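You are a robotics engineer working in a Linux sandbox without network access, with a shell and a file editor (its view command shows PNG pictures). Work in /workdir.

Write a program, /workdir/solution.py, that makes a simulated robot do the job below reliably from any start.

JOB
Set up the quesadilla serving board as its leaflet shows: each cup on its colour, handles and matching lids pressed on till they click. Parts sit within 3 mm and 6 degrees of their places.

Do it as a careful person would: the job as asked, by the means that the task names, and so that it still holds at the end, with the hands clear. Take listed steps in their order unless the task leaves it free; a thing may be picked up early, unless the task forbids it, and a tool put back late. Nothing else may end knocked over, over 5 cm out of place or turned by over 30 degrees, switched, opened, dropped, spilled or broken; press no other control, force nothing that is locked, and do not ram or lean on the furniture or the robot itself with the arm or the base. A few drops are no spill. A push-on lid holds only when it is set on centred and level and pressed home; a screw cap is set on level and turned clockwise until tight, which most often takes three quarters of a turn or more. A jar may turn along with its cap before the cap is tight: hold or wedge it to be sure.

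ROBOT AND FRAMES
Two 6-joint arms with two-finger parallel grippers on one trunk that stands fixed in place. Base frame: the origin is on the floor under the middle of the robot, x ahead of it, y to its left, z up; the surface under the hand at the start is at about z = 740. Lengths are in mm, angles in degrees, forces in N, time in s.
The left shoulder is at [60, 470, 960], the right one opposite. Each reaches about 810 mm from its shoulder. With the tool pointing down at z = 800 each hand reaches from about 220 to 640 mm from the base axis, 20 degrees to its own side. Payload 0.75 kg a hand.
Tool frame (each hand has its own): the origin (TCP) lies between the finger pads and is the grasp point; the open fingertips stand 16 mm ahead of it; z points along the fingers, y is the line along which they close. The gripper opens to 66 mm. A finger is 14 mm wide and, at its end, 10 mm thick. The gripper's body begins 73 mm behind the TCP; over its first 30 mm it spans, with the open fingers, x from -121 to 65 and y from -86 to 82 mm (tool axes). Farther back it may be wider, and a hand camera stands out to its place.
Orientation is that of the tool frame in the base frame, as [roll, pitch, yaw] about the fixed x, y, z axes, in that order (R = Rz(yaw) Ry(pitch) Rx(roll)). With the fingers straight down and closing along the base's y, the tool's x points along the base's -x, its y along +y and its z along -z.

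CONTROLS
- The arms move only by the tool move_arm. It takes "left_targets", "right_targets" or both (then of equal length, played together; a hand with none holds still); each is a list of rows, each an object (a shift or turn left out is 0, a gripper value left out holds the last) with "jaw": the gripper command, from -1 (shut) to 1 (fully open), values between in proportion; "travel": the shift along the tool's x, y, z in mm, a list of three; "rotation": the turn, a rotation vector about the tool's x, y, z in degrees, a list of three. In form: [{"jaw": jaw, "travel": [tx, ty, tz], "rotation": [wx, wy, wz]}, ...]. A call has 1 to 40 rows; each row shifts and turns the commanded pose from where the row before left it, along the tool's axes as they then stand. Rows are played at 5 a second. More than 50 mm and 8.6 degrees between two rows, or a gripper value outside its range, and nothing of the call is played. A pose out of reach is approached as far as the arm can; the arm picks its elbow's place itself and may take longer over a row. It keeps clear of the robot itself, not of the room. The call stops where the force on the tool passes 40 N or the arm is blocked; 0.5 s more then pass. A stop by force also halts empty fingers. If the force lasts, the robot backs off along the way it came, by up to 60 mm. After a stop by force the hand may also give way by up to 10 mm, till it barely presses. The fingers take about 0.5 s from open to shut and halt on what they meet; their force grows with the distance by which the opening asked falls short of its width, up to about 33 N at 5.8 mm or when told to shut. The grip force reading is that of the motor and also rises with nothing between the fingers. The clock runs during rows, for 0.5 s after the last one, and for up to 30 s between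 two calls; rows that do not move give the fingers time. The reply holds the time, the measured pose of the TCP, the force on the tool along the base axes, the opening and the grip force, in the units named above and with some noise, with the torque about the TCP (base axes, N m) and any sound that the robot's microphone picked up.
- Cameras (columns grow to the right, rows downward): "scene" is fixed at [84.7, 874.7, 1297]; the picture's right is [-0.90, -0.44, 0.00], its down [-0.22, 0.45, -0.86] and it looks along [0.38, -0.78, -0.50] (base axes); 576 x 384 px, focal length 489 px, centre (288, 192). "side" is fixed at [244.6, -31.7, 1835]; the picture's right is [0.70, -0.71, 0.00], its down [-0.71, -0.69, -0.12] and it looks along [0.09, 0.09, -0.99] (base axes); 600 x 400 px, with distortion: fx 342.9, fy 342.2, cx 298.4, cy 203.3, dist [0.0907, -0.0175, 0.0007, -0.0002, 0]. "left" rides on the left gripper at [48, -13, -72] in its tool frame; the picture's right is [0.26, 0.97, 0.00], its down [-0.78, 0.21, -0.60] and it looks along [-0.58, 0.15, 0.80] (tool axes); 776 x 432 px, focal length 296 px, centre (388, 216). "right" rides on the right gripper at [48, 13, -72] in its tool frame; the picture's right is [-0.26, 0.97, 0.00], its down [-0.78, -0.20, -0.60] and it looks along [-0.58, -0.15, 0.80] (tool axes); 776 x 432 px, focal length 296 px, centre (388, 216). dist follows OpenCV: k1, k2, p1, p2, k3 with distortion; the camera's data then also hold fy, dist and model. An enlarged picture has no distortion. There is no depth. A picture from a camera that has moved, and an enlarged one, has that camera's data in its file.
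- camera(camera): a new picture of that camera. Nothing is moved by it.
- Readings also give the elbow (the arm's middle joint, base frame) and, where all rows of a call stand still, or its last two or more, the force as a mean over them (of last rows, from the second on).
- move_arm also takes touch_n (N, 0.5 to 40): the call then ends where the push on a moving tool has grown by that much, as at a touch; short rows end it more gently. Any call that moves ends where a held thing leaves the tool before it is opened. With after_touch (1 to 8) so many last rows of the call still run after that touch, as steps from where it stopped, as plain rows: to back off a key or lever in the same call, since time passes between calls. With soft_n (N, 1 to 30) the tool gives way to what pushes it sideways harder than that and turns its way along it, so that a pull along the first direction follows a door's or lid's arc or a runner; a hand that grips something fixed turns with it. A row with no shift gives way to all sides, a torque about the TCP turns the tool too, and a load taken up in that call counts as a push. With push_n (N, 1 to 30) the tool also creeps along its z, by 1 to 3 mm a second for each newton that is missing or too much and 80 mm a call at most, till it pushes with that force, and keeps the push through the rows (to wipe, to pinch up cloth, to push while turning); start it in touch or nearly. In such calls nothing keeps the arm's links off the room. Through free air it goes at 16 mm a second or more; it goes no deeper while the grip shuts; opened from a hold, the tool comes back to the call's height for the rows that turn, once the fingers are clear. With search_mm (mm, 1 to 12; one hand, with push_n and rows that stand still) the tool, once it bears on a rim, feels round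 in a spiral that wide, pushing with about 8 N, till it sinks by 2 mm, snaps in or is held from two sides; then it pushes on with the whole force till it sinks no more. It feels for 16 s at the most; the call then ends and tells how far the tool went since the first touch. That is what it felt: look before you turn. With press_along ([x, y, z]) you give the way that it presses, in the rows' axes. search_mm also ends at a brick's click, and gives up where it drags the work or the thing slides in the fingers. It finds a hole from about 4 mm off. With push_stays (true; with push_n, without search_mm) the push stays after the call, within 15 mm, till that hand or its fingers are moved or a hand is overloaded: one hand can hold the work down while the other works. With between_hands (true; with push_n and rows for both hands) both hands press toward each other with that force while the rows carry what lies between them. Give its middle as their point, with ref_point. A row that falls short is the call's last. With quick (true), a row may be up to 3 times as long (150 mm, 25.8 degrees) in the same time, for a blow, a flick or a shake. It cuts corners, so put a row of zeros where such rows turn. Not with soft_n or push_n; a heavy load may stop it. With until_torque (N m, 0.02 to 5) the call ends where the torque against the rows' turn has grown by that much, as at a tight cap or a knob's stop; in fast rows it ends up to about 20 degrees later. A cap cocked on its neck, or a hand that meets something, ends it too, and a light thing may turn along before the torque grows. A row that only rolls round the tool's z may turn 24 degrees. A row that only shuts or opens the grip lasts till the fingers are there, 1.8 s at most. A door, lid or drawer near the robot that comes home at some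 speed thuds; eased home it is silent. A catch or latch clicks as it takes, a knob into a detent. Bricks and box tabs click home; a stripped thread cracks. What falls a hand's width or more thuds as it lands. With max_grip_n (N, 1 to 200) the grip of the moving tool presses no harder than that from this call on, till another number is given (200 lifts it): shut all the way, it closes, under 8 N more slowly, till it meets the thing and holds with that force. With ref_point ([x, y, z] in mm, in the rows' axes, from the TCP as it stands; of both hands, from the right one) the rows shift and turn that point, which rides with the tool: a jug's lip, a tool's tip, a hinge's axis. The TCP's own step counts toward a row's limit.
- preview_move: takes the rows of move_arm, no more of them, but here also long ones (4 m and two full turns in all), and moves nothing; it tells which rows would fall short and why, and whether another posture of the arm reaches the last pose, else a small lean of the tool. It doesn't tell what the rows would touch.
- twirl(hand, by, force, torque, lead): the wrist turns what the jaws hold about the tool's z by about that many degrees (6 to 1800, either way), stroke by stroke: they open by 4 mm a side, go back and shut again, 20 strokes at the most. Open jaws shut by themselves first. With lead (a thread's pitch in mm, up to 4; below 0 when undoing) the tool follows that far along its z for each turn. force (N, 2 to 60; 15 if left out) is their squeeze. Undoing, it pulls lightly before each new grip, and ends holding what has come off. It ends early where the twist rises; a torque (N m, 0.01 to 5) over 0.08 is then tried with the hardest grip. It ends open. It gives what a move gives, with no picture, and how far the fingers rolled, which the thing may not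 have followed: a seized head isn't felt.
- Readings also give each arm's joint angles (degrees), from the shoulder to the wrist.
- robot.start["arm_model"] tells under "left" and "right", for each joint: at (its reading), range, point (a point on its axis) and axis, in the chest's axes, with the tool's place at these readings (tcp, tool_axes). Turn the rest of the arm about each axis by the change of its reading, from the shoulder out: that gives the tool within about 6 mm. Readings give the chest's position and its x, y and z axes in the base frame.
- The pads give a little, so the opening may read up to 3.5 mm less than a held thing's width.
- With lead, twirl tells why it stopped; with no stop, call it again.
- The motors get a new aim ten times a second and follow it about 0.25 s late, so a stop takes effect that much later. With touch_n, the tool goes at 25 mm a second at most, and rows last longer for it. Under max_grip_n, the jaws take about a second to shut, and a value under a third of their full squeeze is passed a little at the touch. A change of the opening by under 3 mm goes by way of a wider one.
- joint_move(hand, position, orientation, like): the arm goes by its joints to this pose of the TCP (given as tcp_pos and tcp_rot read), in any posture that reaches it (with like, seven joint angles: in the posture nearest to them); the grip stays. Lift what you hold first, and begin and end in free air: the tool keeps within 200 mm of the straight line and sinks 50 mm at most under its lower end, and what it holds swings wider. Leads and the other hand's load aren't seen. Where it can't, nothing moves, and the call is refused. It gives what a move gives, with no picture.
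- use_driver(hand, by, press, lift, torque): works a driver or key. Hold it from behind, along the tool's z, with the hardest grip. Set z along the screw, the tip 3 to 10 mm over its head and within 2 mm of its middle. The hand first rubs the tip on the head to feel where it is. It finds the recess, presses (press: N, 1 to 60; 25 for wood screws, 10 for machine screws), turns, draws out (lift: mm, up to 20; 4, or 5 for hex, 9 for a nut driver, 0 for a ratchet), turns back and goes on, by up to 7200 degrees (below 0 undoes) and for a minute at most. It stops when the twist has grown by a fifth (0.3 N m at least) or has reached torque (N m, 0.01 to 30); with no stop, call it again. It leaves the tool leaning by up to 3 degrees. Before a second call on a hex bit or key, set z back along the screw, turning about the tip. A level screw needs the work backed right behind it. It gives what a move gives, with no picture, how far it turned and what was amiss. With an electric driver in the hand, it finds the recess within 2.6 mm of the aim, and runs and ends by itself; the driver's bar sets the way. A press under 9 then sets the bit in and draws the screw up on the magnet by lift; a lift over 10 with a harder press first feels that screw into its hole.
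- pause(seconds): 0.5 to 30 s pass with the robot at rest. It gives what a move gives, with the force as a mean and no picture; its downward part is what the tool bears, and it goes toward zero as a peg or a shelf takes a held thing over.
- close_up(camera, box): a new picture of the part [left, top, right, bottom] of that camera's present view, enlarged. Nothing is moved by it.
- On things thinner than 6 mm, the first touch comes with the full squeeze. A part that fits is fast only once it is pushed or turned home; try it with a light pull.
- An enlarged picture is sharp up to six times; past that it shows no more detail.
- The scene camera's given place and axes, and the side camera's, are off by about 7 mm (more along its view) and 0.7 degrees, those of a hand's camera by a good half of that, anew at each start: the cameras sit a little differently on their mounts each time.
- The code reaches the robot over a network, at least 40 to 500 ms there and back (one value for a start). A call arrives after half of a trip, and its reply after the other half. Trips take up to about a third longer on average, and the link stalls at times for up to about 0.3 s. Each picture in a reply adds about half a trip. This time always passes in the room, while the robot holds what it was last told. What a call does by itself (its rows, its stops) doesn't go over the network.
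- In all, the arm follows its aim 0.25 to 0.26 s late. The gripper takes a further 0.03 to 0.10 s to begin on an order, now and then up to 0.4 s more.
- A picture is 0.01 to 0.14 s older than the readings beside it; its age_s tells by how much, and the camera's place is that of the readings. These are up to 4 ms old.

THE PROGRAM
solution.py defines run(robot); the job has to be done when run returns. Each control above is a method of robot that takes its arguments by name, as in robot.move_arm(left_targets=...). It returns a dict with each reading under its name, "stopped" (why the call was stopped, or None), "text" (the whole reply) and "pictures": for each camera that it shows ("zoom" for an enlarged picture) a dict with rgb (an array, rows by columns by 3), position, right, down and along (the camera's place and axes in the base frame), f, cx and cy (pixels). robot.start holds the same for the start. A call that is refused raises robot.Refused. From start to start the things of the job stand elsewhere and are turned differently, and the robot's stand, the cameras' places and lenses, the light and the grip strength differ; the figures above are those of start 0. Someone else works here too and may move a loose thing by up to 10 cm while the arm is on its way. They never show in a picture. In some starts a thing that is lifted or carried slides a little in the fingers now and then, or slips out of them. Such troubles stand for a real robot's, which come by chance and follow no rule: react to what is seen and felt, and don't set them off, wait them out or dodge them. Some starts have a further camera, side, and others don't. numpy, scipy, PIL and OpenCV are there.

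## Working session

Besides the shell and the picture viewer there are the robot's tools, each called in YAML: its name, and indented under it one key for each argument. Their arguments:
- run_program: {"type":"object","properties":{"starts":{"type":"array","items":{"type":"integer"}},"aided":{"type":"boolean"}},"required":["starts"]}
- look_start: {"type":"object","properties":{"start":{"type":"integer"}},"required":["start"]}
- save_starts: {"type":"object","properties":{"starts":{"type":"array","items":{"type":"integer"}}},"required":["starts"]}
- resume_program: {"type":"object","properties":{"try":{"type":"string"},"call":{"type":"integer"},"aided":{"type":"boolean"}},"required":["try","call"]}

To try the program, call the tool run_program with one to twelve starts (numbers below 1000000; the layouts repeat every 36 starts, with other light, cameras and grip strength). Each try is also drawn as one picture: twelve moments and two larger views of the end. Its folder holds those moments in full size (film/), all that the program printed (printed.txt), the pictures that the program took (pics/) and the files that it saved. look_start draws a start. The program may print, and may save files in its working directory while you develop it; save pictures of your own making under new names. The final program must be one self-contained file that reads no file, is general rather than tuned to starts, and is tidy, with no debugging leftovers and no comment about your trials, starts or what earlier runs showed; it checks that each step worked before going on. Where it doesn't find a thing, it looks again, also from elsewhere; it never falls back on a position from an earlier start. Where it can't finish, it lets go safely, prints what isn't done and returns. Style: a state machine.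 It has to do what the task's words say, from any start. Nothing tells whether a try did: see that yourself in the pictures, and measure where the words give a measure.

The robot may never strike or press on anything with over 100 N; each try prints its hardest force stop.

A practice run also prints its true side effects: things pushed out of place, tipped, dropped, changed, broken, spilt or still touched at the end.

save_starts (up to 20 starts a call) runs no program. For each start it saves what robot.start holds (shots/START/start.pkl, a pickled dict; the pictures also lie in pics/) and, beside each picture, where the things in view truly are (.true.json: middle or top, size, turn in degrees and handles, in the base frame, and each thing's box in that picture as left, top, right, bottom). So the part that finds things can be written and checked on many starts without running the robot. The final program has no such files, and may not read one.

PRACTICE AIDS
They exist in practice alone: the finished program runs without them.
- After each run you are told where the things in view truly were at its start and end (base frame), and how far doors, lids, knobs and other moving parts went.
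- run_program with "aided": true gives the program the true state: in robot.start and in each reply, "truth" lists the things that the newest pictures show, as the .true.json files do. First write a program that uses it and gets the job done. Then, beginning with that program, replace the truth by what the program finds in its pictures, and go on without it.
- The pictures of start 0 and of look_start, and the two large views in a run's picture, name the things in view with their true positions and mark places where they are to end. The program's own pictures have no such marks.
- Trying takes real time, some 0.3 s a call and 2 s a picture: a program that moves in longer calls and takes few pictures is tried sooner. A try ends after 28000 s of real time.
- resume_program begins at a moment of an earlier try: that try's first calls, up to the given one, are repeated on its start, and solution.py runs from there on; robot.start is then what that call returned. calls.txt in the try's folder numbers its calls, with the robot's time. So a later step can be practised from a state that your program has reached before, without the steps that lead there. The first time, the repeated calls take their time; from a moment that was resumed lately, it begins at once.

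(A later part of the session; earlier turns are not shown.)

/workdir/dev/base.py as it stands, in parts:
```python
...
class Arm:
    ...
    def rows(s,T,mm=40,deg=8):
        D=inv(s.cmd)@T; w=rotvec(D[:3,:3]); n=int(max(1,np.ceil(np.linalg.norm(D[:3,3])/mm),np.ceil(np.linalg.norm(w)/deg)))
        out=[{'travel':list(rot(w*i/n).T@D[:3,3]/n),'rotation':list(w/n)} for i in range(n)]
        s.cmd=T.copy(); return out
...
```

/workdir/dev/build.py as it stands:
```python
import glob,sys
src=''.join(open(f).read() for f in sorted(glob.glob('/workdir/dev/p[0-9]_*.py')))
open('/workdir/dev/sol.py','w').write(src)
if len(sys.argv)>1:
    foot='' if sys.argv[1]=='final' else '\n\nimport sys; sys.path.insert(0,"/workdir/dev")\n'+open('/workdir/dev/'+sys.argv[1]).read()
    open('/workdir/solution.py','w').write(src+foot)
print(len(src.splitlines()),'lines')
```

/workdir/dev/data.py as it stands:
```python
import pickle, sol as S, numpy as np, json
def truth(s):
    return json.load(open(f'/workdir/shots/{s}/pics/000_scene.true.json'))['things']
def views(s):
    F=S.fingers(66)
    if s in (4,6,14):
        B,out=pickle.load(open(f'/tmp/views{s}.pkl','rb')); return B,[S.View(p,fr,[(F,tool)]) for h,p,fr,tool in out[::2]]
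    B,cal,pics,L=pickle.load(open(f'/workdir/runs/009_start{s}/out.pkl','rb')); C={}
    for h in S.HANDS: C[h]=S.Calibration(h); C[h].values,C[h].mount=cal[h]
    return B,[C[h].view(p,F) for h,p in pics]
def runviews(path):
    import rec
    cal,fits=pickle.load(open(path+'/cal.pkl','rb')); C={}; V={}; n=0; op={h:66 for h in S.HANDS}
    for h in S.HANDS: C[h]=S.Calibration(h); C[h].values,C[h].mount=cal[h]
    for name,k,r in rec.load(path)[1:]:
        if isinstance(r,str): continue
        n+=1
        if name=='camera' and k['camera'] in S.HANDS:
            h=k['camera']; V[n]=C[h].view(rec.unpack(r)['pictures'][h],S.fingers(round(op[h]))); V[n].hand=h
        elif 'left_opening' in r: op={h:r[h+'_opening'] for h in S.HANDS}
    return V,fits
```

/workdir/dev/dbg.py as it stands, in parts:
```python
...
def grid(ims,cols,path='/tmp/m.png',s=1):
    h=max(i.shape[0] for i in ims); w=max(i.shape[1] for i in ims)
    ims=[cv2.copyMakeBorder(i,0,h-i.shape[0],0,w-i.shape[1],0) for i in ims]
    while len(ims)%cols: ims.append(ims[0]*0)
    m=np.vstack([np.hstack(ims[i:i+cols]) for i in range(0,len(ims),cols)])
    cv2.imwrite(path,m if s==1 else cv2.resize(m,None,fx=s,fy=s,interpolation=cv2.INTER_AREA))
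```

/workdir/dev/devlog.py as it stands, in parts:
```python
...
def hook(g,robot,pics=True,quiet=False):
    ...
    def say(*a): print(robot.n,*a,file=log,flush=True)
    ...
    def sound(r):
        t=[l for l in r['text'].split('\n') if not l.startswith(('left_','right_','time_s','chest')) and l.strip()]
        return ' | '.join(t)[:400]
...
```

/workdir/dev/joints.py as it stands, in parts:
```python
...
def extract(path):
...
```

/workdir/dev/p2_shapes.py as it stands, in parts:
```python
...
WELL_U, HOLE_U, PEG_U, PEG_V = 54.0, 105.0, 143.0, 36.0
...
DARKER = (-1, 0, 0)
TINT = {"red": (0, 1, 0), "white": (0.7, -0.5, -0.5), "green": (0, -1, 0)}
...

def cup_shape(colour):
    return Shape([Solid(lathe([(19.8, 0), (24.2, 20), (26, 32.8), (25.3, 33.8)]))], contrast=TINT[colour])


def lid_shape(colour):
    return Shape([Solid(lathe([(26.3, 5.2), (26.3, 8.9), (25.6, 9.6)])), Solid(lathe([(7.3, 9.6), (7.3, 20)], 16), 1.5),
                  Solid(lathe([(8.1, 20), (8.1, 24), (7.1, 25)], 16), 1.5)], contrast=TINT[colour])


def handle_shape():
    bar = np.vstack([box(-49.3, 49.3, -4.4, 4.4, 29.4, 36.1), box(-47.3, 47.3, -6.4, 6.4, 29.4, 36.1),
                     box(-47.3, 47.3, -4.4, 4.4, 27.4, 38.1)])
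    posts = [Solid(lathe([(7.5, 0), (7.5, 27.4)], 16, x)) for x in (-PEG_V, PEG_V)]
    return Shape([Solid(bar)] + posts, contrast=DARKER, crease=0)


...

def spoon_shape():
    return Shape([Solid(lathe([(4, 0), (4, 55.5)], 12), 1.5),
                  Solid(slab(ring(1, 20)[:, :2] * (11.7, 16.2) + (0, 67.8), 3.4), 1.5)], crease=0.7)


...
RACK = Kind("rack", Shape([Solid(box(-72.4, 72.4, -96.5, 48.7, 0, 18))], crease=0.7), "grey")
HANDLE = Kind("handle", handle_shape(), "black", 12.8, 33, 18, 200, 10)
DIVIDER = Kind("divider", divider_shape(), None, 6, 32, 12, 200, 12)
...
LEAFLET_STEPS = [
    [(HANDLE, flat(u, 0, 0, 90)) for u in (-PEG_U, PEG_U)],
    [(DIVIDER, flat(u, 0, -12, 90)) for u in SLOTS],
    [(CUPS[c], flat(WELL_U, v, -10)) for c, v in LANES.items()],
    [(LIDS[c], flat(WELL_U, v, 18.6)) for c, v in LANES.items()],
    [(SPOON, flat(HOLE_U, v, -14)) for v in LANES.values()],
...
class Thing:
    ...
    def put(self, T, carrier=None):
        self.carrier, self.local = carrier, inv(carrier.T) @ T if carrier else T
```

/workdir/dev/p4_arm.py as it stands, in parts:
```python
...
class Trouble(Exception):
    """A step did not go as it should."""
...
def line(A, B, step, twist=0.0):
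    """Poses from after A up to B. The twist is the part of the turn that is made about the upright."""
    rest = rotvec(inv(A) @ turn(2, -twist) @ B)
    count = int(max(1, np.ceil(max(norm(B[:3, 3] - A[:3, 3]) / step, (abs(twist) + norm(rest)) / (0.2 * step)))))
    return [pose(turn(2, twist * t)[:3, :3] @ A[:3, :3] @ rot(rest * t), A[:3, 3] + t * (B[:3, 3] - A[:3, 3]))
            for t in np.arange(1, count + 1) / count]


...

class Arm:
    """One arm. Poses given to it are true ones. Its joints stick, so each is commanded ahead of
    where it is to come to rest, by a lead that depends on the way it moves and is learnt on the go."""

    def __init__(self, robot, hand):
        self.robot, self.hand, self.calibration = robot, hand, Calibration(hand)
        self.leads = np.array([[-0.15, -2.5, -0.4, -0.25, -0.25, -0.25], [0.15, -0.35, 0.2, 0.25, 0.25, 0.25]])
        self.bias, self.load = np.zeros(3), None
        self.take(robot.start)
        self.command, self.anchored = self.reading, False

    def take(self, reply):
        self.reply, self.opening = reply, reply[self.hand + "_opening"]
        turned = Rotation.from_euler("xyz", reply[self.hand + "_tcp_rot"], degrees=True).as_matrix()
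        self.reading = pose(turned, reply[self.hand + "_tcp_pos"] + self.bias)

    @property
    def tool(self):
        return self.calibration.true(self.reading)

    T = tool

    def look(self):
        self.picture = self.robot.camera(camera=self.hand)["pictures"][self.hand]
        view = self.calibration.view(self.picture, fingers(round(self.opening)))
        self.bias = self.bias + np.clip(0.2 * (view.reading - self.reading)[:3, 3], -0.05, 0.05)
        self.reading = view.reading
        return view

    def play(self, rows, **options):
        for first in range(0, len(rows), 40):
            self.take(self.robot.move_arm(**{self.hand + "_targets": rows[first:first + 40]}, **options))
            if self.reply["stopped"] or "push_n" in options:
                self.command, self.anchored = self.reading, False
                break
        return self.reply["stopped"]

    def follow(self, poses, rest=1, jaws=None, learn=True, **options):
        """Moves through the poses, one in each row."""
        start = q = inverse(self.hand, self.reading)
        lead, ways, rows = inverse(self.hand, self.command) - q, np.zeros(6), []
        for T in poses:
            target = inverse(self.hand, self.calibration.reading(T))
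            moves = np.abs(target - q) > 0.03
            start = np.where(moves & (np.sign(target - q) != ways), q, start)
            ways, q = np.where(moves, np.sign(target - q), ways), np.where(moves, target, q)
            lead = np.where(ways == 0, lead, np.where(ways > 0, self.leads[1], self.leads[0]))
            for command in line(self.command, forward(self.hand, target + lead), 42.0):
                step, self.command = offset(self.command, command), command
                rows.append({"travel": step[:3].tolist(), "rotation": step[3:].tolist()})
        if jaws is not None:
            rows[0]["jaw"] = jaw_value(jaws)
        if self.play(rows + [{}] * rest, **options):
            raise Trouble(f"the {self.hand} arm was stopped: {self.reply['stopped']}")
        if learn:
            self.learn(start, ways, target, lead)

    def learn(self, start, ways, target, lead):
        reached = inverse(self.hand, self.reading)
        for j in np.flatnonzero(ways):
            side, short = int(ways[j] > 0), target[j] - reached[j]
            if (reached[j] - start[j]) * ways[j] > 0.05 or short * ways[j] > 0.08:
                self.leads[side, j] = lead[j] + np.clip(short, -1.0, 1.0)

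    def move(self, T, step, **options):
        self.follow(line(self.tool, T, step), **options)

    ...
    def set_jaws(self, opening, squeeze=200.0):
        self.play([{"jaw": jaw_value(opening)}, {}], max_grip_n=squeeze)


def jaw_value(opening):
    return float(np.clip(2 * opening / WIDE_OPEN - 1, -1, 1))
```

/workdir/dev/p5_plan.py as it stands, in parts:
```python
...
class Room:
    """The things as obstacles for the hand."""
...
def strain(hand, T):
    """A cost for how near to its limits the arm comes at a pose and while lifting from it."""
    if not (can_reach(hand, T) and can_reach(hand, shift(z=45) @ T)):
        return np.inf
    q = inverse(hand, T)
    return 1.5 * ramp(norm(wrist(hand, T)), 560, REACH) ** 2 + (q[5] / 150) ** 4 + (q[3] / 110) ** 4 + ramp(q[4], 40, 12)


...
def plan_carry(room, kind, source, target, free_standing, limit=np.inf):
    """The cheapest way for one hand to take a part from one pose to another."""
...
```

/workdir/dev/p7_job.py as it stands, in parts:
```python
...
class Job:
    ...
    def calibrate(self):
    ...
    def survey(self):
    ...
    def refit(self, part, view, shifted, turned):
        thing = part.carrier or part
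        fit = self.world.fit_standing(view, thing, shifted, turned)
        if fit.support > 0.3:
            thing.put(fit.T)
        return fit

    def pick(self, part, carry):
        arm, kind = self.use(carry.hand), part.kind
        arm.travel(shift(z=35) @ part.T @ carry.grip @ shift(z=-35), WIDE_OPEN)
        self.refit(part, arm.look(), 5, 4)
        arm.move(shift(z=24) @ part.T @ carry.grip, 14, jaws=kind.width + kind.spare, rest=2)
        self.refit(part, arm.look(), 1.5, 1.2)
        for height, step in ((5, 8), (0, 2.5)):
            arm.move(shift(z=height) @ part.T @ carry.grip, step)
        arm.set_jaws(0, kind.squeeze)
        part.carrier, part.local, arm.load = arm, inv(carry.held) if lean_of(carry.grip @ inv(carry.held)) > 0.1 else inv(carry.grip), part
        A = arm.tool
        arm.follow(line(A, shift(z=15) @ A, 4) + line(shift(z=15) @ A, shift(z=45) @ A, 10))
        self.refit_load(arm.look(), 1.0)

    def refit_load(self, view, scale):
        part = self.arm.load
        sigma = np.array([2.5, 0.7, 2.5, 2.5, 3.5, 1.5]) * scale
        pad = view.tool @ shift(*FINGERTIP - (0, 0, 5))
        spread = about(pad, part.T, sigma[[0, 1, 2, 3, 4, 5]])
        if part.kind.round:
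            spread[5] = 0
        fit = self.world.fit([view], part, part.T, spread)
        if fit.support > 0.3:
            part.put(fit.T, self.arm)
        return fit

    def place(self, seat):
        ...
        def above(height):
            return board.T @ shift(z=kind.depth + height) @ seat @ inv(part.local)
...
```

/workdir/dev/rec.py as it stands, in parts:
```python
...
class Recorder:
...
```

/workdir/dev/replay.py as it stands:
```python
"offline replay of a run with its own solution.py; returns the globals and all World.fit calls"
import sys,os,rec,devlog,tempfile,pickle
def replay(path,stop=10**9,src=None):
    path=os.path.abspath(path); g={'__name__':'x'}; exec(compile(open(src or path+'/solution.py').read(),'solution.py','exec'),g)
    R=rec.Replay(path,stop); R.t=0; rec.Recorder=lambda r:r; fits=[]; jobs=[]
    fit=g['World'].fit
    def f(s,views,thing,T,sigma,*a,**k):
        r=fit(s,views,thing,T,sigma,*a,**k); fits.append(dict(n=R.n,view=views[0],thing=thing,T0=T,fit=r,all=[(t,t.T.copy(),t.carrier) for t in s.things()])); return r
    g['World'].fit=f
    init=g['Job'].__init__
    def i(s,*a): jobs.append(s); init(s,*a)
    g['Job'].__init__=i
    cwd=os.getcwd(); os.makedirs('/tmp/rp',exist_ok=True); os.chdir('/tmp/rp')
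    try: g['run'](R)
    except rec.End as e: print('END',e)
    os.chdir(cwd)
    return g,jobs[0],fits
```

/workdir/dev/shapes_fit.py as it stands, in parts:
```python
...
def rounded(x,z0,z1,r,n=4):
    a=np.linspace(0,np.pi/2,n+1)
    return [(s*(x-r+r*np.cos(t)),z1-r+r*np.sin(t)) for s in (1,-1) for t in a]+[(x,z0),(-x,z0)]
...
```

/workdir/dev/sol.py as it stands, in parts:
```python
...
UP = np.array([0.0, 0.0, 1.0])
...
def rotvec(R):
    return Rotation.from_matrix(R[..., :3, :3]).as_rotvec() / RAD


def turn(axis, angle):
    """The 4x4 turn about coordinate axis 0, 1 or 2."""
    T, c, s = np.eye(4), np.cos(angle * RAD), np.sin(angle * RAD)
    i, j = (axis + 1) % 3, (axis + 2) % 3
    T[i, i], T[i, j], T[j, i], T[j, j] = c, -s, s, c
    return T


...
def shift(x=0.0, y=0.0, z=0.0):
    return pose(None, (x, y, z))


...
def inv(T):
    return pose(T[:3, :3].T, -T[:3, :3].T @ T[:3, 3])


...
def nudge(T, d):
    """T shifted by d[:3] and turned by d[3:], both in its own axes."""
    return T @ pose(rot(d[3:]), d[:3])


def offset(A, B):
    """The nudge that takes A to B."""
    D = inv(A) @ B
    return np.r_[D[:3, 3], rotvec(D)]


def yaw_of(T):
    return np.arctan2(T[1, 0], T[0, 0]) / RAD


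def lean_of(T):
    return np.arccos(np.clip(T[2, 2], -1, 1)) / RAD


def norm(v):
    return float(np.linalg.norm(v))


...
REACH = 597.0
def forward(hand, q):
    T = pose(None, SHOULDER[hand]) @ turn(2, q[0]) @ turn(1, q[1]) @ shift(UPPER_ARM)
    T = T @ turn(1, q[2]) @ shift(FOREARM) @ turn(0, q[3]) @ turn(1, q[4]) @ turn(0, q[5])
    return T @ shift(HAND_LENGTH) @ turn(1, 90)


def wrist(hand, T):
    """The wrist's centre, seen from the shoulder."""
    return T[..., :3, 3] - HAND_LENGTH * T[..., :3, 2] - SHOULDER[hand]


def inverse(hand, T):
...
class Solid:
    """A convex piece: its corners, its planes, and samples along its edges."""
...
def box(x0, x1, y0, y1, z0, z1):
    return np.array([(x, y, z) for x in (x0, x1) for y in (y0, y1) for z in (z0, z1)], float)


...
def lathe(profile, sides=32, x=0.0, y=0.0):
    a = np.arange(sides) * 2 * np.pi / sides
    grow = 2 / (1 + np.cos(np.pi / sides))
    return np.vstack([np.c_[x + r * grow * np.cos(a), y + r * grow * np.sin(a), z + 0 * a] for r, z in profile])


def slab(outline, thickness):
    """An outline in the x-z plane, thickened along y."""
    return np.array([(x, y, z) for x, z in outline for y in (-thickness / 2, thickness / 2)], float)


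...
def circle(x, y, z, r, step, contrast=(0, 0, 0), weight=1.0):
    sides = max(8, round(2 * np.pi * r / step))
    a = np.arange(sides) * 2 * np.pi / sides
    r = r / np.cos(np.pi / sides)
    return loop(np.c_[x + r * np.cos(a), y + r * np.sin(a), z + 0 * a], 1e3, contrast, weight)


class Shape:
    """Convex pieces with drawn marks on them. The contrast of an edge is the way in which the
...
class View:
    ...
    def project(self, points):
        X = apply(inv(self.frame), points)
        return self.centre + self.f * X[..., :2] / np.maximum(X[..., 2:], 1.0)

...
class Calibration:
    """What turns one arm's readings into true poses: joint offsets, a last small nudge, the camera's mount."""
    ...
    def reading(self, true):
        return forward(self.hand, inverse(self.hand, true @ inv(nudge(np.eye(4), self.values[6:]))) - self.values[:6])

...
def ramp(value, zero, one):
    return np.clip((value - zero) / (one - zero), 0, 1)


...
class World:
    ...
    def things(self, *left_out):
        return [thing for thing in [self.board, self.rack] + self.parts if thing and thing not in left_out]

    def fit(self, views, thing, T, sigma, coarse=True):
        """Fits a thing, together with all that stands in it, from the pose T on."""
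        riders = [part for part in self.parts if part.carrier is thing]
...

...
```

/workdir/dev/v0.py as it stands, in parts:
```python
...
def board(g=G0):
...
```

```bash
cd /workdir/dev; cat > /tmp/lead.py <<'E'
import sys; sys.path.insert(0,'/workdir/dev')
from joints import *
import os
for run in ('008_start0','008_start13','009_start9','009_start13','010_start9'):
    p='/workdir/runs/'+run
    if not os.path.exists(p+'/rec.pkl'): continue
    out=extract(p); rows={}
    for o in out:
        tr=o['traj']; 
        for j in range(6):
            # last monotone stretch
            d=np.diff(tr[:,j]); d=d[np.abs(d)>.01]
            if not len(d): continue
            s=np.sign(d[-1]); k=len(d)
            while k>0 and np.sign(d[k-1])==s: k-=1
            if abs(d[k:].sum())>(4 if j==1 else 2):
                w=wrist(o['h'],o['T']); rows.setdefault((o['h'][0],j,int(s)),[]).append((norm(w[:2]),(tr[-1]-o['q1'])[j],norm(w)))
    print(run)
    for h in 'lr':
      t=''
      for j in range(6):
        for s in (-1,1):
            a=np.array(rows.get((h,j,s),[]))
            if not len(a): continue
            a=a[a[:,2]<575]
            if j in (1,2) and len(a)>4:
                c=np.polyfit(a[:,0]-500,a[:,1],1); t+=' j%d%+d n%d %.2f%+.2f/100 sd%.2f |'%(j,s,len(a),c[1],c[0]*100,np.std(a[:,1]-np.polyval(c,a[:,0]-500)))
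            elif len(a): t+=' j%d%+d %.2f|'%(j,s,np.median(a[:,1]))
      print(' ',h,t)
E
python /tmp/lead.py
```

```text
008_start0
  l  j0-1 -0.10| j0+1 0.54| j1-1 -1.23| j1+1 0.02| j2-1 -1.16| j2+1 -0.10| j4+1 0.39| j5-1 -0.12| j5+1 0.42|
  r  j0-1 -0.32| j4+1 0.41| j5-1 -0.39|
008_start13
  l  j0-1 -0.15| j0+1 -0.11| j1-1 -1.38| j1+1 -0.28| j2-1 -0.96| j4+1 0.09| j5-1 -0.18| j5+1 -0.27|
  r  j0-1 -0.14| j5-1 -0.30|
009_start9
  l  j0-1 -0.00| j0+1 -0.10| j1-1 n6 -1.84-0.25/100 sd0.46 | j1+1 -0.53| j2-1 n7 -0.65-0.01/100 sd0.37 | j2+1 n10 -0.40-0.11/100 sd0.67 | j3-1 -0.19| j3+1 0.22| j4-1 -0.51| j4+1 0.34| j5-1 -0.11| j5+1 0.01|
  r  j0-1 -0.06| j0+1 0.16| j1-1 n5 -2.67-0.43/100 sd0.11 | j1+1 -0.52| j2-1 -0.19| j2+1 n5 0.16+0.08/100 sd0.21 | j3-1 -0.10| j3+1 0.20| j4-1 -0.02| j4+1 0.27| j5-1 -0.15| j5+1 0.35|
009_start13
  l  j0-1 -0.13| j0+1 0.19| j1-1 n6 -2.75-0.59/100 sd0.19 | j1+1 -0.44| j2-1 n7 -0.66-0.06/100 sd0.30 | j2+1 n9 0.15-0.00/100 sd0.19 | j3-1 0.00| j3+1 0.38| j4-1 -0.32| j4+1 0.05| j5-1 -0.23| j5+1 0.16|
  r  j0-1 -0.27| j0+1 0.11| j1-1 n5 -2.68-0.65/100 sd0.05 | j1+1 -0.04| j2-1 n6 -1.11-0.15/100 sd0.35 | j2+1 n9 -0.05-0.11/100 sd0.27 | j3-1 -0.25| j3+1 0.18| j4-1 -0.21| j4+1 0.29| j5-1 -0.22| j5+1 0.31|
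010_start9
  l  j0-1 -0.22| j0+1 0.14| j1-1 n12 -2.05-0.31/100 sd0.40 | j1+1 n8 -0.26-0.27/100 sd0.14 | j2-1 n7 -0.72+0.29/100 sd0.78 | j2+1 n13 0.11+0.04/100 sd0.15 | j3-1 -0.22| j3+1 0.21| j4-1 -0.30| j4+1 0.18| j5-1 -0.44| j5+1 0.06|
  r  j0-1 -0.48| j0+1 0.14| j1-1 n9 -2.02-0.18/100 sd0.48 | j1+1 -1.07| j2-1 -0.72| j2+1 n9 -0.05-0.10/100 sd0.48 | j3-1 0.04| j3+1 0.25| j4-1 -0.36| j4+1 0.42| j5-1 -0.52| j5+1 0.40|
```

```bash
cd /workdir/dev; grep -n "green cup" ../runs/010_start9/log.txt | cut -c1-170; cat fitdim.py; python - <<'E'
import data
for t in data.truth(9):
    print({k:v for k,v in t.items() if k not in('box',)}) if t['name'].startswith(('guac','dip','serv')) else None
E
```

```text
42:48 green cup [ 392.0 -213.4  739.2] 0
180:157 ===== green cup
185:162 fit 41 green cup sup 0.65 seen 128 share 1.00 d [-1.0  0.4 -1.0 -0.0  0.0  0.0] at [ 390.9 -213.0  739.0]
187:164 fit 42 green cup sup 0.51 seen 124 share 1.00 d [-0.0 -1.4  0.5  0.1  0.0  0.0] at [ 390.9 -214.5  740.5]
192:169 fit 43 green cup sup 0.54 seen 104 share 0.83 d [ 0.2 -0.8 -5.5 -0.6  0.6  0.0] at [ 392.2 -212.9  772.8]
194:171 fit 44 green cup sup 0.59 seen 104 share 0.84 d [-0.2 -1.6  0.3  0.5  0.5 -0.0] at [486.4 -10.1 782.9]
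197:173 fit 46 green cup sup 0.59 seen 104 share 0.84 d [-0.1 -0.1  0.0  0.0  0.1  0.0] at [489.6   0.3 777.9]
207:181 fit 48 green cup sup 0.57 seen 85 share 0.71 d [-0.6  6.2  2.4  8.1  1.1 -0.0] at [492.1  -2.1 760.7]
212:185 fit 50 green cup sup 0.73 seen 122 share 1.00 d [-1.8 -1.3 -0.5  2.5  0.1  0.0] at [490.4  -3.4 761.3]
import numpy as np, sol as S
from scipy.spatial import cKDTree
def measure(e,half,step):
    t=e.responses(half,step); r=np.arange(len(t))
    pk=(t*np.exp(-.5*(np.arange(-half,half+1)/half)**2))[:,1:-1].argmax(1)+1
    a,b,c=t[r,pk-1],t[r,pk],t[r,pk+1]
    found=(pk-half+np.clip((a-c)/(2*(a-2*b+c)-1e-9),-1,1))*step
    return found,b**2/(b**2+.02**2)*(b>.9*np.maximum(a,c))*e.weight
def fitdim(make,g,gs,obs,sched=((6,2),(5,1.5),(4,1),(3,1),(3,1),(3,1)),verbose=True):
    "make(g,arg)->Shape; obs: dict(views=[(view,arg)],T,sigma,blockers)"
    g=dict(g); g0=dict(g); keys=list(gs); n=len(keys)
    for o in obs: o['d']=np.zeros(6); o['sigma']=np.maximum(np.array(o['sigma'],float),1e-3)
    for half,step in sched:
        cache={}
        def sh(k,arg):
            if (k,arg) not in cache: cache[k,arg]=make(g if k is None else {**g,k:g[k]+.25},arg)
            return cache[k,arg]
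        rows=[]
        for o in obs:
            T=S.nudge(o['T'],o['d']); A=[];J=[];F=[];W=[]
            for v,arg in o['views']:
                e=S.Edges(v,sh(None,arg),T,o.get('blockers',()))
                if len(e.uv)<3: continue
                f,w=measure(e,half,step); cols=[]
                for k in keys:
                    e2=S.Edges(v,sh(k,arg),T,o.get('blockers',()))
                    i=cKDTree(np.c_[e2.uv,e2.normal*10,e2.marks[:,:3]*2]).query(np.c_[e.uv,e.normal*10,e.marks[:,:3]*2])[1]
                    d=((e2.uv[i]-e.uv)*(e.normal+e2.normal[i])/2).sum(1)/.25
                    d[np.abs(d)>4*v.f/np.linalg.norm(v.eye-T[:3,3])+10]=0; cols.append(d)
                A.append(np.array(cols).T);J.append(e.jacobian);F.append(f);W.append(w*min(1,100/max(w.sum(),1)))
            rows.append((np.vstack(A),np.vstack(J),np.concatenate(F),np.concatenate(W)) if A else None)
        N=n+6*len(obs); x=np.zeros(N)
        prior=np.r_[[1/gs[k]**2 for k in keys],np.concatenate([1/o['sigma']**2 for o in obs])]
        cur=np.r_[[g[k]-g0[k] for k in keys],np.concatenate([o['d'] for o in obs])]
        for it in range(6):
            H=np.diag(prior); b=-prior*cur; ss=sw=st=0
            for i,r in enumerate(rows):
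                if r is None: continue
                idx=np.r_[:n,n+6*i:n+6*i+6]; M=np.c_[r[0],r[1]]; res=r[2]-M@x[idx]
                w=r[3]/(1+(res/(.45*half*step))**2)**2
                H[np.ix_(idx,idx)]+=M.T@(M*w[:,None]); b[idx]+=M.T@(w*r[2]); ss+=w@res**2; sw+=w.sum(); st+=r[3].sum()
            x=np.linalg.solve(H,b)
        for j,k in enumerate(keys): g[k]+=x[j]
        for i,o in enumerate(obs): o['d']=o['d']+x[n+6*i:n+6*i+6]
        if verbose: print({k:round(float(g[k]),2) for k in keys},'rms %.2f in %.2f'%(np.sqrt(ss/sw),sw/st))
    print('sd',dict(zip(keys,np.sqrt(np.diag(np.linalg.inv(H)))[:n].round(2).tolist())))
    for o in obs: o['fit']=S.nudge(o['T'],o['d'])
    return g
{'name': 'serving board', 'centre': [425.0, 54.0, 757.0], 'size': [320.0, 200.0, 34.0], 'yaw': -90.0, 'tilt': 0, 'foot_top_z': [740.0, 774.0]}
{'name': 'dip spoon', 'centre': [344.0, 409.0, 786.0], 'size': [23.0, 8.0, 84.0], 'yaw': -91.0, 'tilt': 0, 'foot_top_z': [744.0, 828.0]}
{'name': 'dip spoon', 'centre': [343.0, 359.0, 786.0], 'size': [23.0, 8.0, 84.0], 'yaw': -91.0, 'tilt': 0, 'foot_top_z': [744.0, 828.0]}
{'name': 'dip spoon', 'centre': [342.0, 309.0, 786.0], 'size': [23.0, 8.0, 84.0], 'yaw': -91.0, 'tilt': 0, 'foot_top_z': [744.0, 828.0]}
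{'name': 'guacamole cup', 'centre': [393.0, -208.0, 757.0], 'size': [52.0, 52.0, 34.0], 'yaw': 129.0, 'tilt': 0, 'foot_top_z': [740.0, 774.0]}
```

```bash
cd /workdir/dev; cat > /tmp/c.py <<'E'
import sys; sys.path.insert(0,'/workdir/dev')
import replay, dbg, numpy as np, cv2, pickle, types
g,J,fits=replay.replay('/workdir/runs/010_start9')
ims=[]
for f in fits:
    if f['thing'].kind.name=='cup' and f['n'] in (162,164,169,173,181,185):
        v=f['view']; c=v.project(g['apply'](f['fit'].T,[[0,0,20]]))[0].astype(int)
        im=(np.clip(v.rgb[...,::-1]*.8,0,1)**.8*255).astype('u1'); im=cv2.copyMakeBorder(im,150,150,150,150,0)
        ims.append(cv2.resize(im[c[1]+30:c[1]+270,c[0]+20:c[0]+280],None,fx=2,fy=2,interpolation=cv2.INTER_CUBIC))
dbg.grid(ims,3)
E
python /tmp/c.py 2>&1 | tail -3
```

```text
185 0
```

View /tmp/m.png

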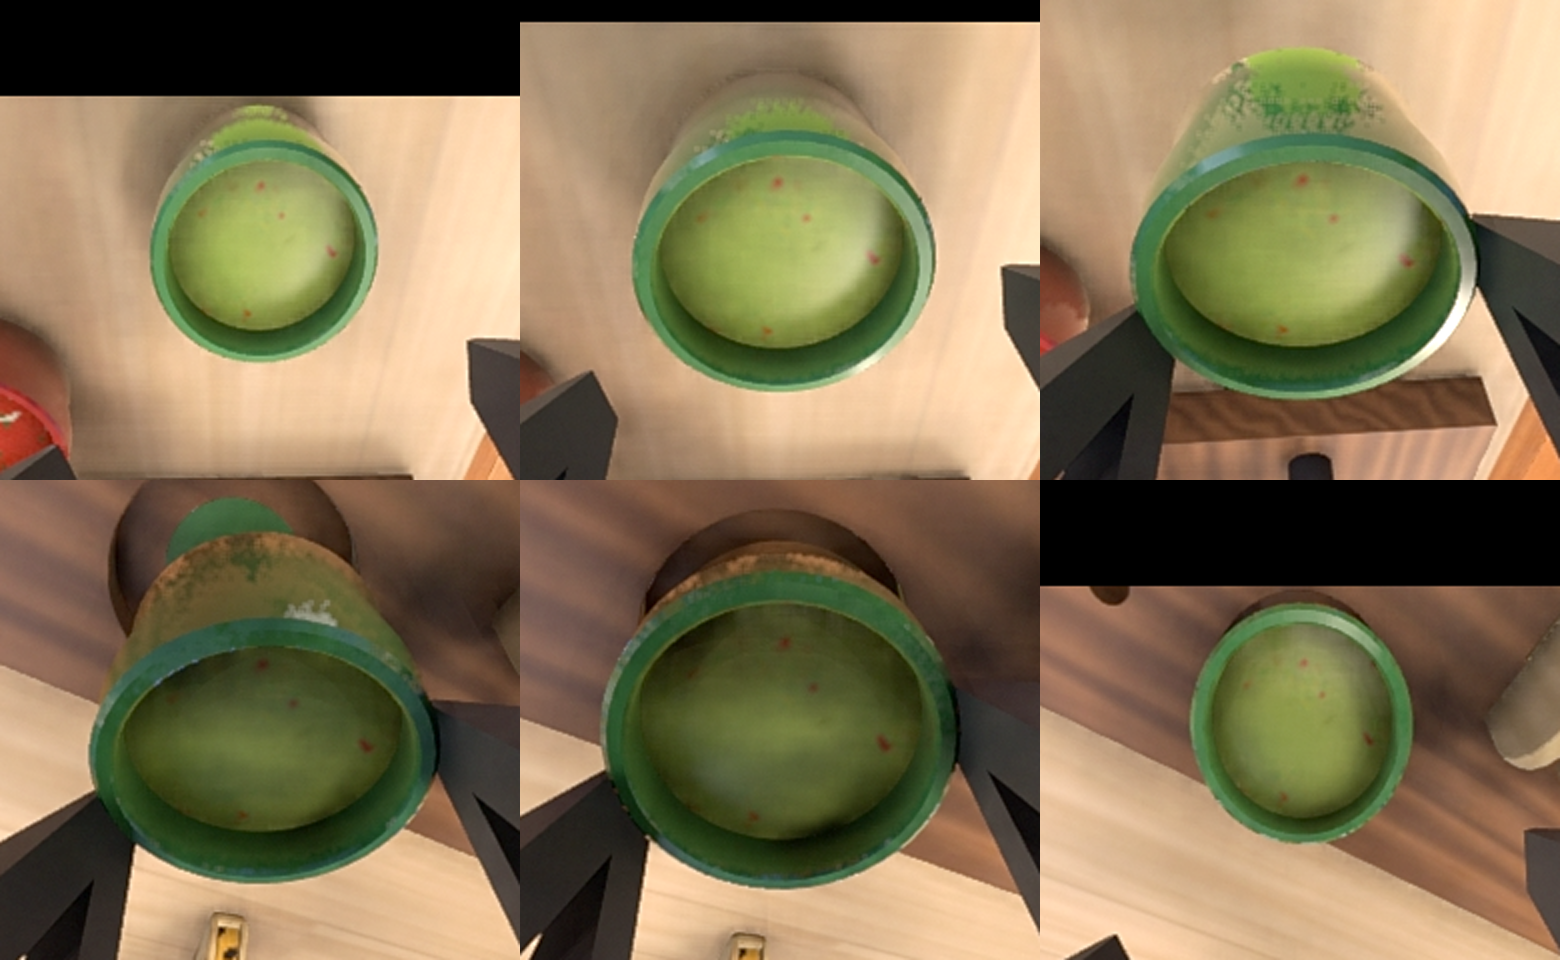

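```bash
cd /workdir/dev; python - <<'E'
import re
s=open('p2_shapes.py').read()
a=s.index('def cup_shape'); b=s.index('def lid_shape')
s=s[:a]+'''def cup_shape(colour):
    wall, rim = Solid(lathe([(20.2, 0), (23.4, 18), (25.2, 31.5)]), drawn=False), lathe([(26, 31.5), (26, 33.1), (25.1, 34)])
    return Shape([wall, Solid(rim)], [circle(0, 0, 34, 22.6, 2, weight=0.7)], TINT[colour], 0.8)


'''+s[b:]
a=s.index('def handle_shape'); b=s.index('def spoon_shape')
s=s[:a]+'''def rounded(x, z, radius, count=5):
    """A quarter circle that rounds the corner at (x, z)."""
    return [(x - radius + radius * np.cos(a), z - radius + radius * np.sin(a)) for a in np.linspace(0, np.pi / 2, count)]


def handle_shape():
    bar = np.vstack([box(-49.7 + 6.9 - y, 49.7 - 6.9 + y, -y, y, 32.3 - z, 32.3 + z) for y, z in rounded(6.9, 5.8, 3.5, 3)])
    posts = [Solid(lathe([(7.9, 0), (7.9, 26.5)], 16, x)) for x in (-PEG_V, PEG_V)]
    return Shape([Solid(bar)] + posts, contrast=DARKER, crease=0)


def divider_shape():
    plate = [(side * x, z) for side in (1, -1) for x, z in rounded(41, 45.8, 8) + [(41, 12)]]
    return Shape([Solid(slab(plate, 5.8)), Solid(box(-25, 25, -2.9, 2.9, 0, 12))], crease=0.7)


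'''+s[b:]
s=s.replace('"black", 12.8, 33','"black", 14, 33').replace('v, 18.6))','v, 18.8))')
open('p2_shapes.py','w').write(s)

s=open('p4_arm.py').read()
a=s.index('class Arm:'); b=s.index('    def take')
s=s[:a]+'''class Arm:
    """One arm. Poses given to it are true ones. Its joints stick, so each is commanded ahead of where it
    is to come to rest, by a lead that depends on the way it moves; a trim takes up the rest."""

    LEADS = np.array([[-0.15, 0.0, -0.7, -0.15, -0.25, -0.2], [0.15, -0.35, -0.05, 0.2, 0.25, 0.2]])
    SLACK = np.array([0.08, 0.5, 0.25, 0.15, 0.15, 0.15])

    def __init__(self, robot, hand):
        self.robot, self.hand, self.calibration = robot, hand, Calibration(hand)
        self.rising, self.lifting_lead, self.trim = np.ones(6, bool), -2.3, np.zeros(3)
        self.bias, self.load = np.zeros(3), None
        self.take(robot.start)
        self.command, self.anchored = self.reading, False

'''+s[b:]
a=s.index('    def play'); b=s.index('    def move(')
s=s[:a]+'''    def play(self, rows, **options):
        for first in range(0, len(rows), 40):
            self.take(self.robot.move_arm(**{self.hand + "_targets": rows[first:first + 40]}, **options))
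            if self.reply["stopped"] or "push_n" in options:
                self.command, self.trim = self.reading, np.zeros(3)
                self.anchored = "commanded pose is now the measured one" in self.reply["text"]
                break
        return self.reply["stopped"]

    def follow(self, poses, rest=1, jaws=None, learn=True, **options):
        """Moves through the poses, one in each row."""
        q, rows = inverse(self.hand, self.reading), []
        first = q[1]
        for T in poses:
            aim = self.calibration.reading(T)
            target = inverse(self.hand, aim)
            self.rising = np.where(np.abs(target - q) > self.SLACK, target > q, self.rising)
            q = np.where((target > q) == self.rising, target, q)
            lead = np.where(self.rising, self.LEADS[1], self.LEADS[0])
            lever = norm(wrist(self.hand, aim)[:2]) / 500
            lead[1] += 0.0 if self.rising[1] else self.lifting_lead * lever
            for command in line(self.command, shift(*self.trim) @ forward(self.hand, target + lead), 42.0):
                step, self.command = offset(self.command, command), command
                rows.append({"travel": step[:3].tolist(), "rotation": step[3:].tolist()})
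        if jaws is not None:
            rows[0]["jaw"] = jaw_value(jaws)
        if self.play(rows + [{}] * rest, **options):
            raise Trouble(f"the {self.hand} arm was stopped: {self.reply['stopped']}")
        reached = inverse(self.hand, self.reading)[1]
        if learn and self.rising[1]:
            self.trim = np.clip(self.trim + 0.6 * (aim - self.reading)[:3, 3], -12, 12)
        elif learn and reached < first - 1:
            self.lifting_lead += 0.4 * np.clip(target[1] - reached, -1, 1)

'''+s[b:]
open('p4_arm.py','w').write(s)
s=open('p5_plan.py').read()
s=s.replace("1.5 * ramp(norm(wrist(hand, T)), 560, REACH) ** 2","3 * ramp(norm(wrist(hand, T)), 540, REACH) ** 2")
open('p5_plan.py','w').write(s)
s=open('p7_job.py').read()
a=s.index('        arm.move(shift(z=24)'); b=s.index('    def refit_load')
s=s[:a]+'''        arm.move(shift(z=28) @ part.T @ carry.grip, 14, rest=2)
        self.refit(part, arm.look(), 1.5, 1.2)
        arm.move(shift(z=18) @ part.T @ carry.grip, 4, jaws=kind.width + kind.spare, rest=2)
        for height, step in ((5, 6), (0, 2.5)):
            arm.move(shift(z=height) @ part.T @ carry.grip, step)
        before = inv(part.T) @ arm.tool
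        arm.set_jaws(0, kind.squeeze)
        slid = offset(carry.grip, before)
        part.carrier, part.local, arm.load = arm, inv(nudge(carry.grip @ inv(carry.grip) @ (carry.held if lean_of(carry.grip @ inv(carry.held)) > 0.1 else carry.grip), slid * (1, 0, 1, 0, 1, 0))), part
        A = arm.tool
        arm.follow(line(A, shift(z=15) @ A, 4) + line(shift(z=15) @ A, shift(z=45) @ A, 10))
        self.refit_load(arm.look(), 0.6)

'''+s[b:]
open('p7_job.py','w').write(s)
s=open('devlog.py').read()
s=s.replace("if not l.startswith(('left_','right_','time_s','chest')) and l.strip()]","if not l.startswith(('left_','right_','time_s','chest')) and l.strip() and 'joints allow' not in l]")
open('devlog.py','w').write(s)
E
cat > x1.py <<'E'
import rec, devlog, traceback
def run(robot):
    robot=rec.Recorder(robot); say=devlog.hook(globals(),robot); J=Job(robot); W=J.world
    J.calibrate(); J.survey()
    for t in W.things(): say(t.kind.title,t.T[:3,3],round(yaw_of(t.T)))
    for si,k in ((0,0),(1,4),(1,3),(2,2),(2,1),(2,0),(3,2),(3,1),(3,0),(4,2),(4,0),(5,3)):
      try:
        kind,seat=LEAFLET_STEPS[si][k]; say('=====',kind.title)
        c=[p for p in W.parts if p.kind is kind and p.carrier is not W.board]
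        carry,part=min([(plan_carry(Room(W.things(p)),kind,p.T,W.board.T@seat,p.carrier is None),p) for p in c],key=lambda x:x[0].cost)
        say('plan',carry.cost,carry.hand,180-lean_of(carry.held))
        J.pick(part,carry); above=J.place(seat); a=J.arm
        short=a.tool[2,3]-above(-3.5)[2,3]; say('short',short)
        down=(a.tool[:3,:3].T@-UP).tolist()
        if short>1.8 and kind.name!='lid':
            a.play([{}]*3,push_n=10,search_mm=3,press_along=down)
        elif kind.name in('lid','handle'):
            a.play([{}]*8,push_n=15,press_along=down)
        else:
            a.move(above(-kind.depth-1),3,learn=False)
        say('height',a.tool[2,3]-above(-kind.depth)[2,3]); J.refit_load(a.look(),.6)
        if kind.name in('lid','handle'):
            a.play([{}]*8,push_n=28,press_along=down); say('height',a.tool[2,3]-above(-kind.depth)[2,3])
        a.set_jaws(kind.width+kind.spare*.6); part.put(part.T,W.board); a.load=None
        A=a.tool; a.follow(line(A,shift(z=25)@A,6)+line(shift(z=25)@A,shift(z=35)@A@shift(z=-35),15),learn=False)
        a.set_jaws(66); v=a.look(); part.local=min([seat@turn(2,t) for t in kind.turns],key=lambda S:norm(rotvec(inv(S)@part.local))); P=part.local; J.refit(W.board,v,2,1)
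        f=W.fit([v],part,part.T,[2,2,2,2,2,0 if kind.round else 2]); say('final',offset(P,inv(W.board.T)@f.T))
      except Exception: say(traceback.format_exc()); break
    print(robot.n,robot.t)
E
python build.py x1.py; grep -n "commanded pose" ../runs/010_start9/log.txt | cut -c1-420
```

```text
1193 lines
70:69 play {'push_n': 12, 'search_mm': 3, 'press_along': [-0.3636338580568225, 0.01335922344611382, 0.9314461597020127]} [438.1 192.0 792.7] op 13.2 grip 32.6 F [ 3.7 -3.5  4.1] left joints allow a turn about the tool's z of: [200.0, -150.0] | the left tool went since the first touch: [1.0, -0.1, -1.7] | heard: snap | stopped in row 3 (left hand): it sank and bears again, or is held from two sides; the commanded pose
104:97 play {'push_n': 12, 'search_mm': 3, 'press_along': [0.2978932887223197, -0.03477105877209992, 0.9539657027409674]} [424.8 -93.8 802.0] op 12.9 grip 33.2 F [-1.9 -0.1  6.5] right joints allow a turn about the tool's z of: [110.0, -240.0] | the right tool went since the first touch: [-2.4, -3.2, -10.9] | heard: snap | stopped in row 3 (right hand): it sank and bears again, or is held from two sides; the commande
138:125 play {'push_n': 12, 'search_mm': 3, 'press_along': [0.004386983973813044, -0.0063470601744661966, 0.999970234156375]} [426.6  44.9 792.5] op 4.8 grip 33.2 F [-0.6  0.5  3.2] left joints allow a turn about the tool's z of: [220.0, -120.0] | the left tool went since the first touch: [-0.8, 2.0, -11.9] | stopped in row 3 (left hand): it sank and bears again, or is held from two sides; the commanded pose is now t
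171:152 play {'push_n': 12, 'search_mm': 3, 'press_along': [-0.006374086844093443, 0.011289609901929745, 0.9999159543307458]} [428.8  74.9 790.8] op 5.0 grip 32.6 F [ 2.1 -1.6  1.9] left joints allow a turn about the tool's z of: [220.0, -120.0] | the left tool went since the first touch: [-1.7, 2.5, -12.2] | stopped in row 3 (left hand): it sank and bears again, or is held from two sides; the commanded pose is now t
205:180 play {'push_n': 12, 'search_mm': 3, 'press_along': [0.2743273791793462, 0.026300918962276452, 0.9612766254800597]} [488.9  -3.7 801.9] op 50.0 grip 19.5 F [-7.5 -7.9 -1.7] right joints allow a turn about the tool's z of: [170.0, -180.0] | the right tool went since the first touch: [-3.1, -6.2, -5.3] | stopped in row 3 (right hand): it sank and bears again, or is held from two sides; the commanded pose is now 
```

run_program:
  starts: [9]

```text
start 9: the program ran to its end; ended at 284 s after 166 calls; force stops 0; side effects: none; picture: runs/012_start9/film.png
truly, at the start (base frame, mm): serving board middle [425.0, 54.0, 757.0], turned -90.0 degrees; divider middle [424.0, 418.0, 769.0], turned -91.0 degrees; divider middle [423.0, 388.0, 769.0], turned -91.0 degrees; divider middle [423.0, 358.0, 769.0], turned -91.0 degrees; divider middle [423.0, 328.0, 769.0], turned -91.0 degrees; divider middle [422.0, 298.0, 769.0], turned -91.0 degrees; dip spoon middle [344.0, 409.0, 786.0], turned -91.0 degrees; dip spoon middle [343.0, 359.0, 786.0], turned -91.0 degrees; dip spoon middle [342.0, 309.0, 786.0], turned -91.0 degrees; toasted quesadilla middle [504.0, 329.0, 766.0], turned 176.0 degrees; toasted quesadilla middle [664.0, 73.0, 766.0], turned 102.0 degrees; toasted quesadilla middle [616.0, 294.0, 770.0], turned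 -95.0 degrees; toasted quesadilla middle [614.0, 260.0, 770.0], turned -95.0 degrees; salsa cup middle [474.0, -155.0, 757.0], turned 87.0 degrees; sour cream cup middle [723.0, -178.0, 757.0], turned 117.0 degrees; guacamole cup middle [393.0, -208.0, 757.0], turned 129.0 degrees
truly, at the end (base frame, mm): serving board middle [425.0, 54.0, 757.0], turned -90.0 degrees; divider middle [426.0, 79.0, 775.0], turned -90.0 degrees; divider middle [422.0, 389.0, 769.0], turned -90.0 degrees; divider middle [422.0, 359.0, 769.0], turned -90.0 degrees; divider middle [422.0, 329.0, 769.0], turned -90.0 degrees; divider middle [426.0, 51.0, 775.0], turned -90.0 degrees; dip spoon middle [342.0, 410.0, 786.0], turned -90.0 degrees; dip spoon middle [342.0, 360.0, 786.0], turned -90.0 degrees; dip spoon middle [342.0, 309.0, 786.0], turned -90.0 degrees; toasted quesadilla middle [504.0, 329.0, 766.0], turned 176.0 degrees; toasted quesadilla middle [664.0, 73.0, 766.0], turned 102.0 degrees; toasted quesadilla middle [616.0, 294.0, 770.0], turned -95.0 degrees; toasted quesadilla middle [614.0, 260.0, 770.0], turned -95.0 degrees; salsa cup middle [474.0, -155.0, 757.0], turned 87.0 degrees; sour cream cup middle [724.0, -179.0, 757.0], turned 122.0 degrees; guacamole cup middle [489.0, 1.0, 772.0], turned 66.0 degrees
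166 184.21162366867065
```

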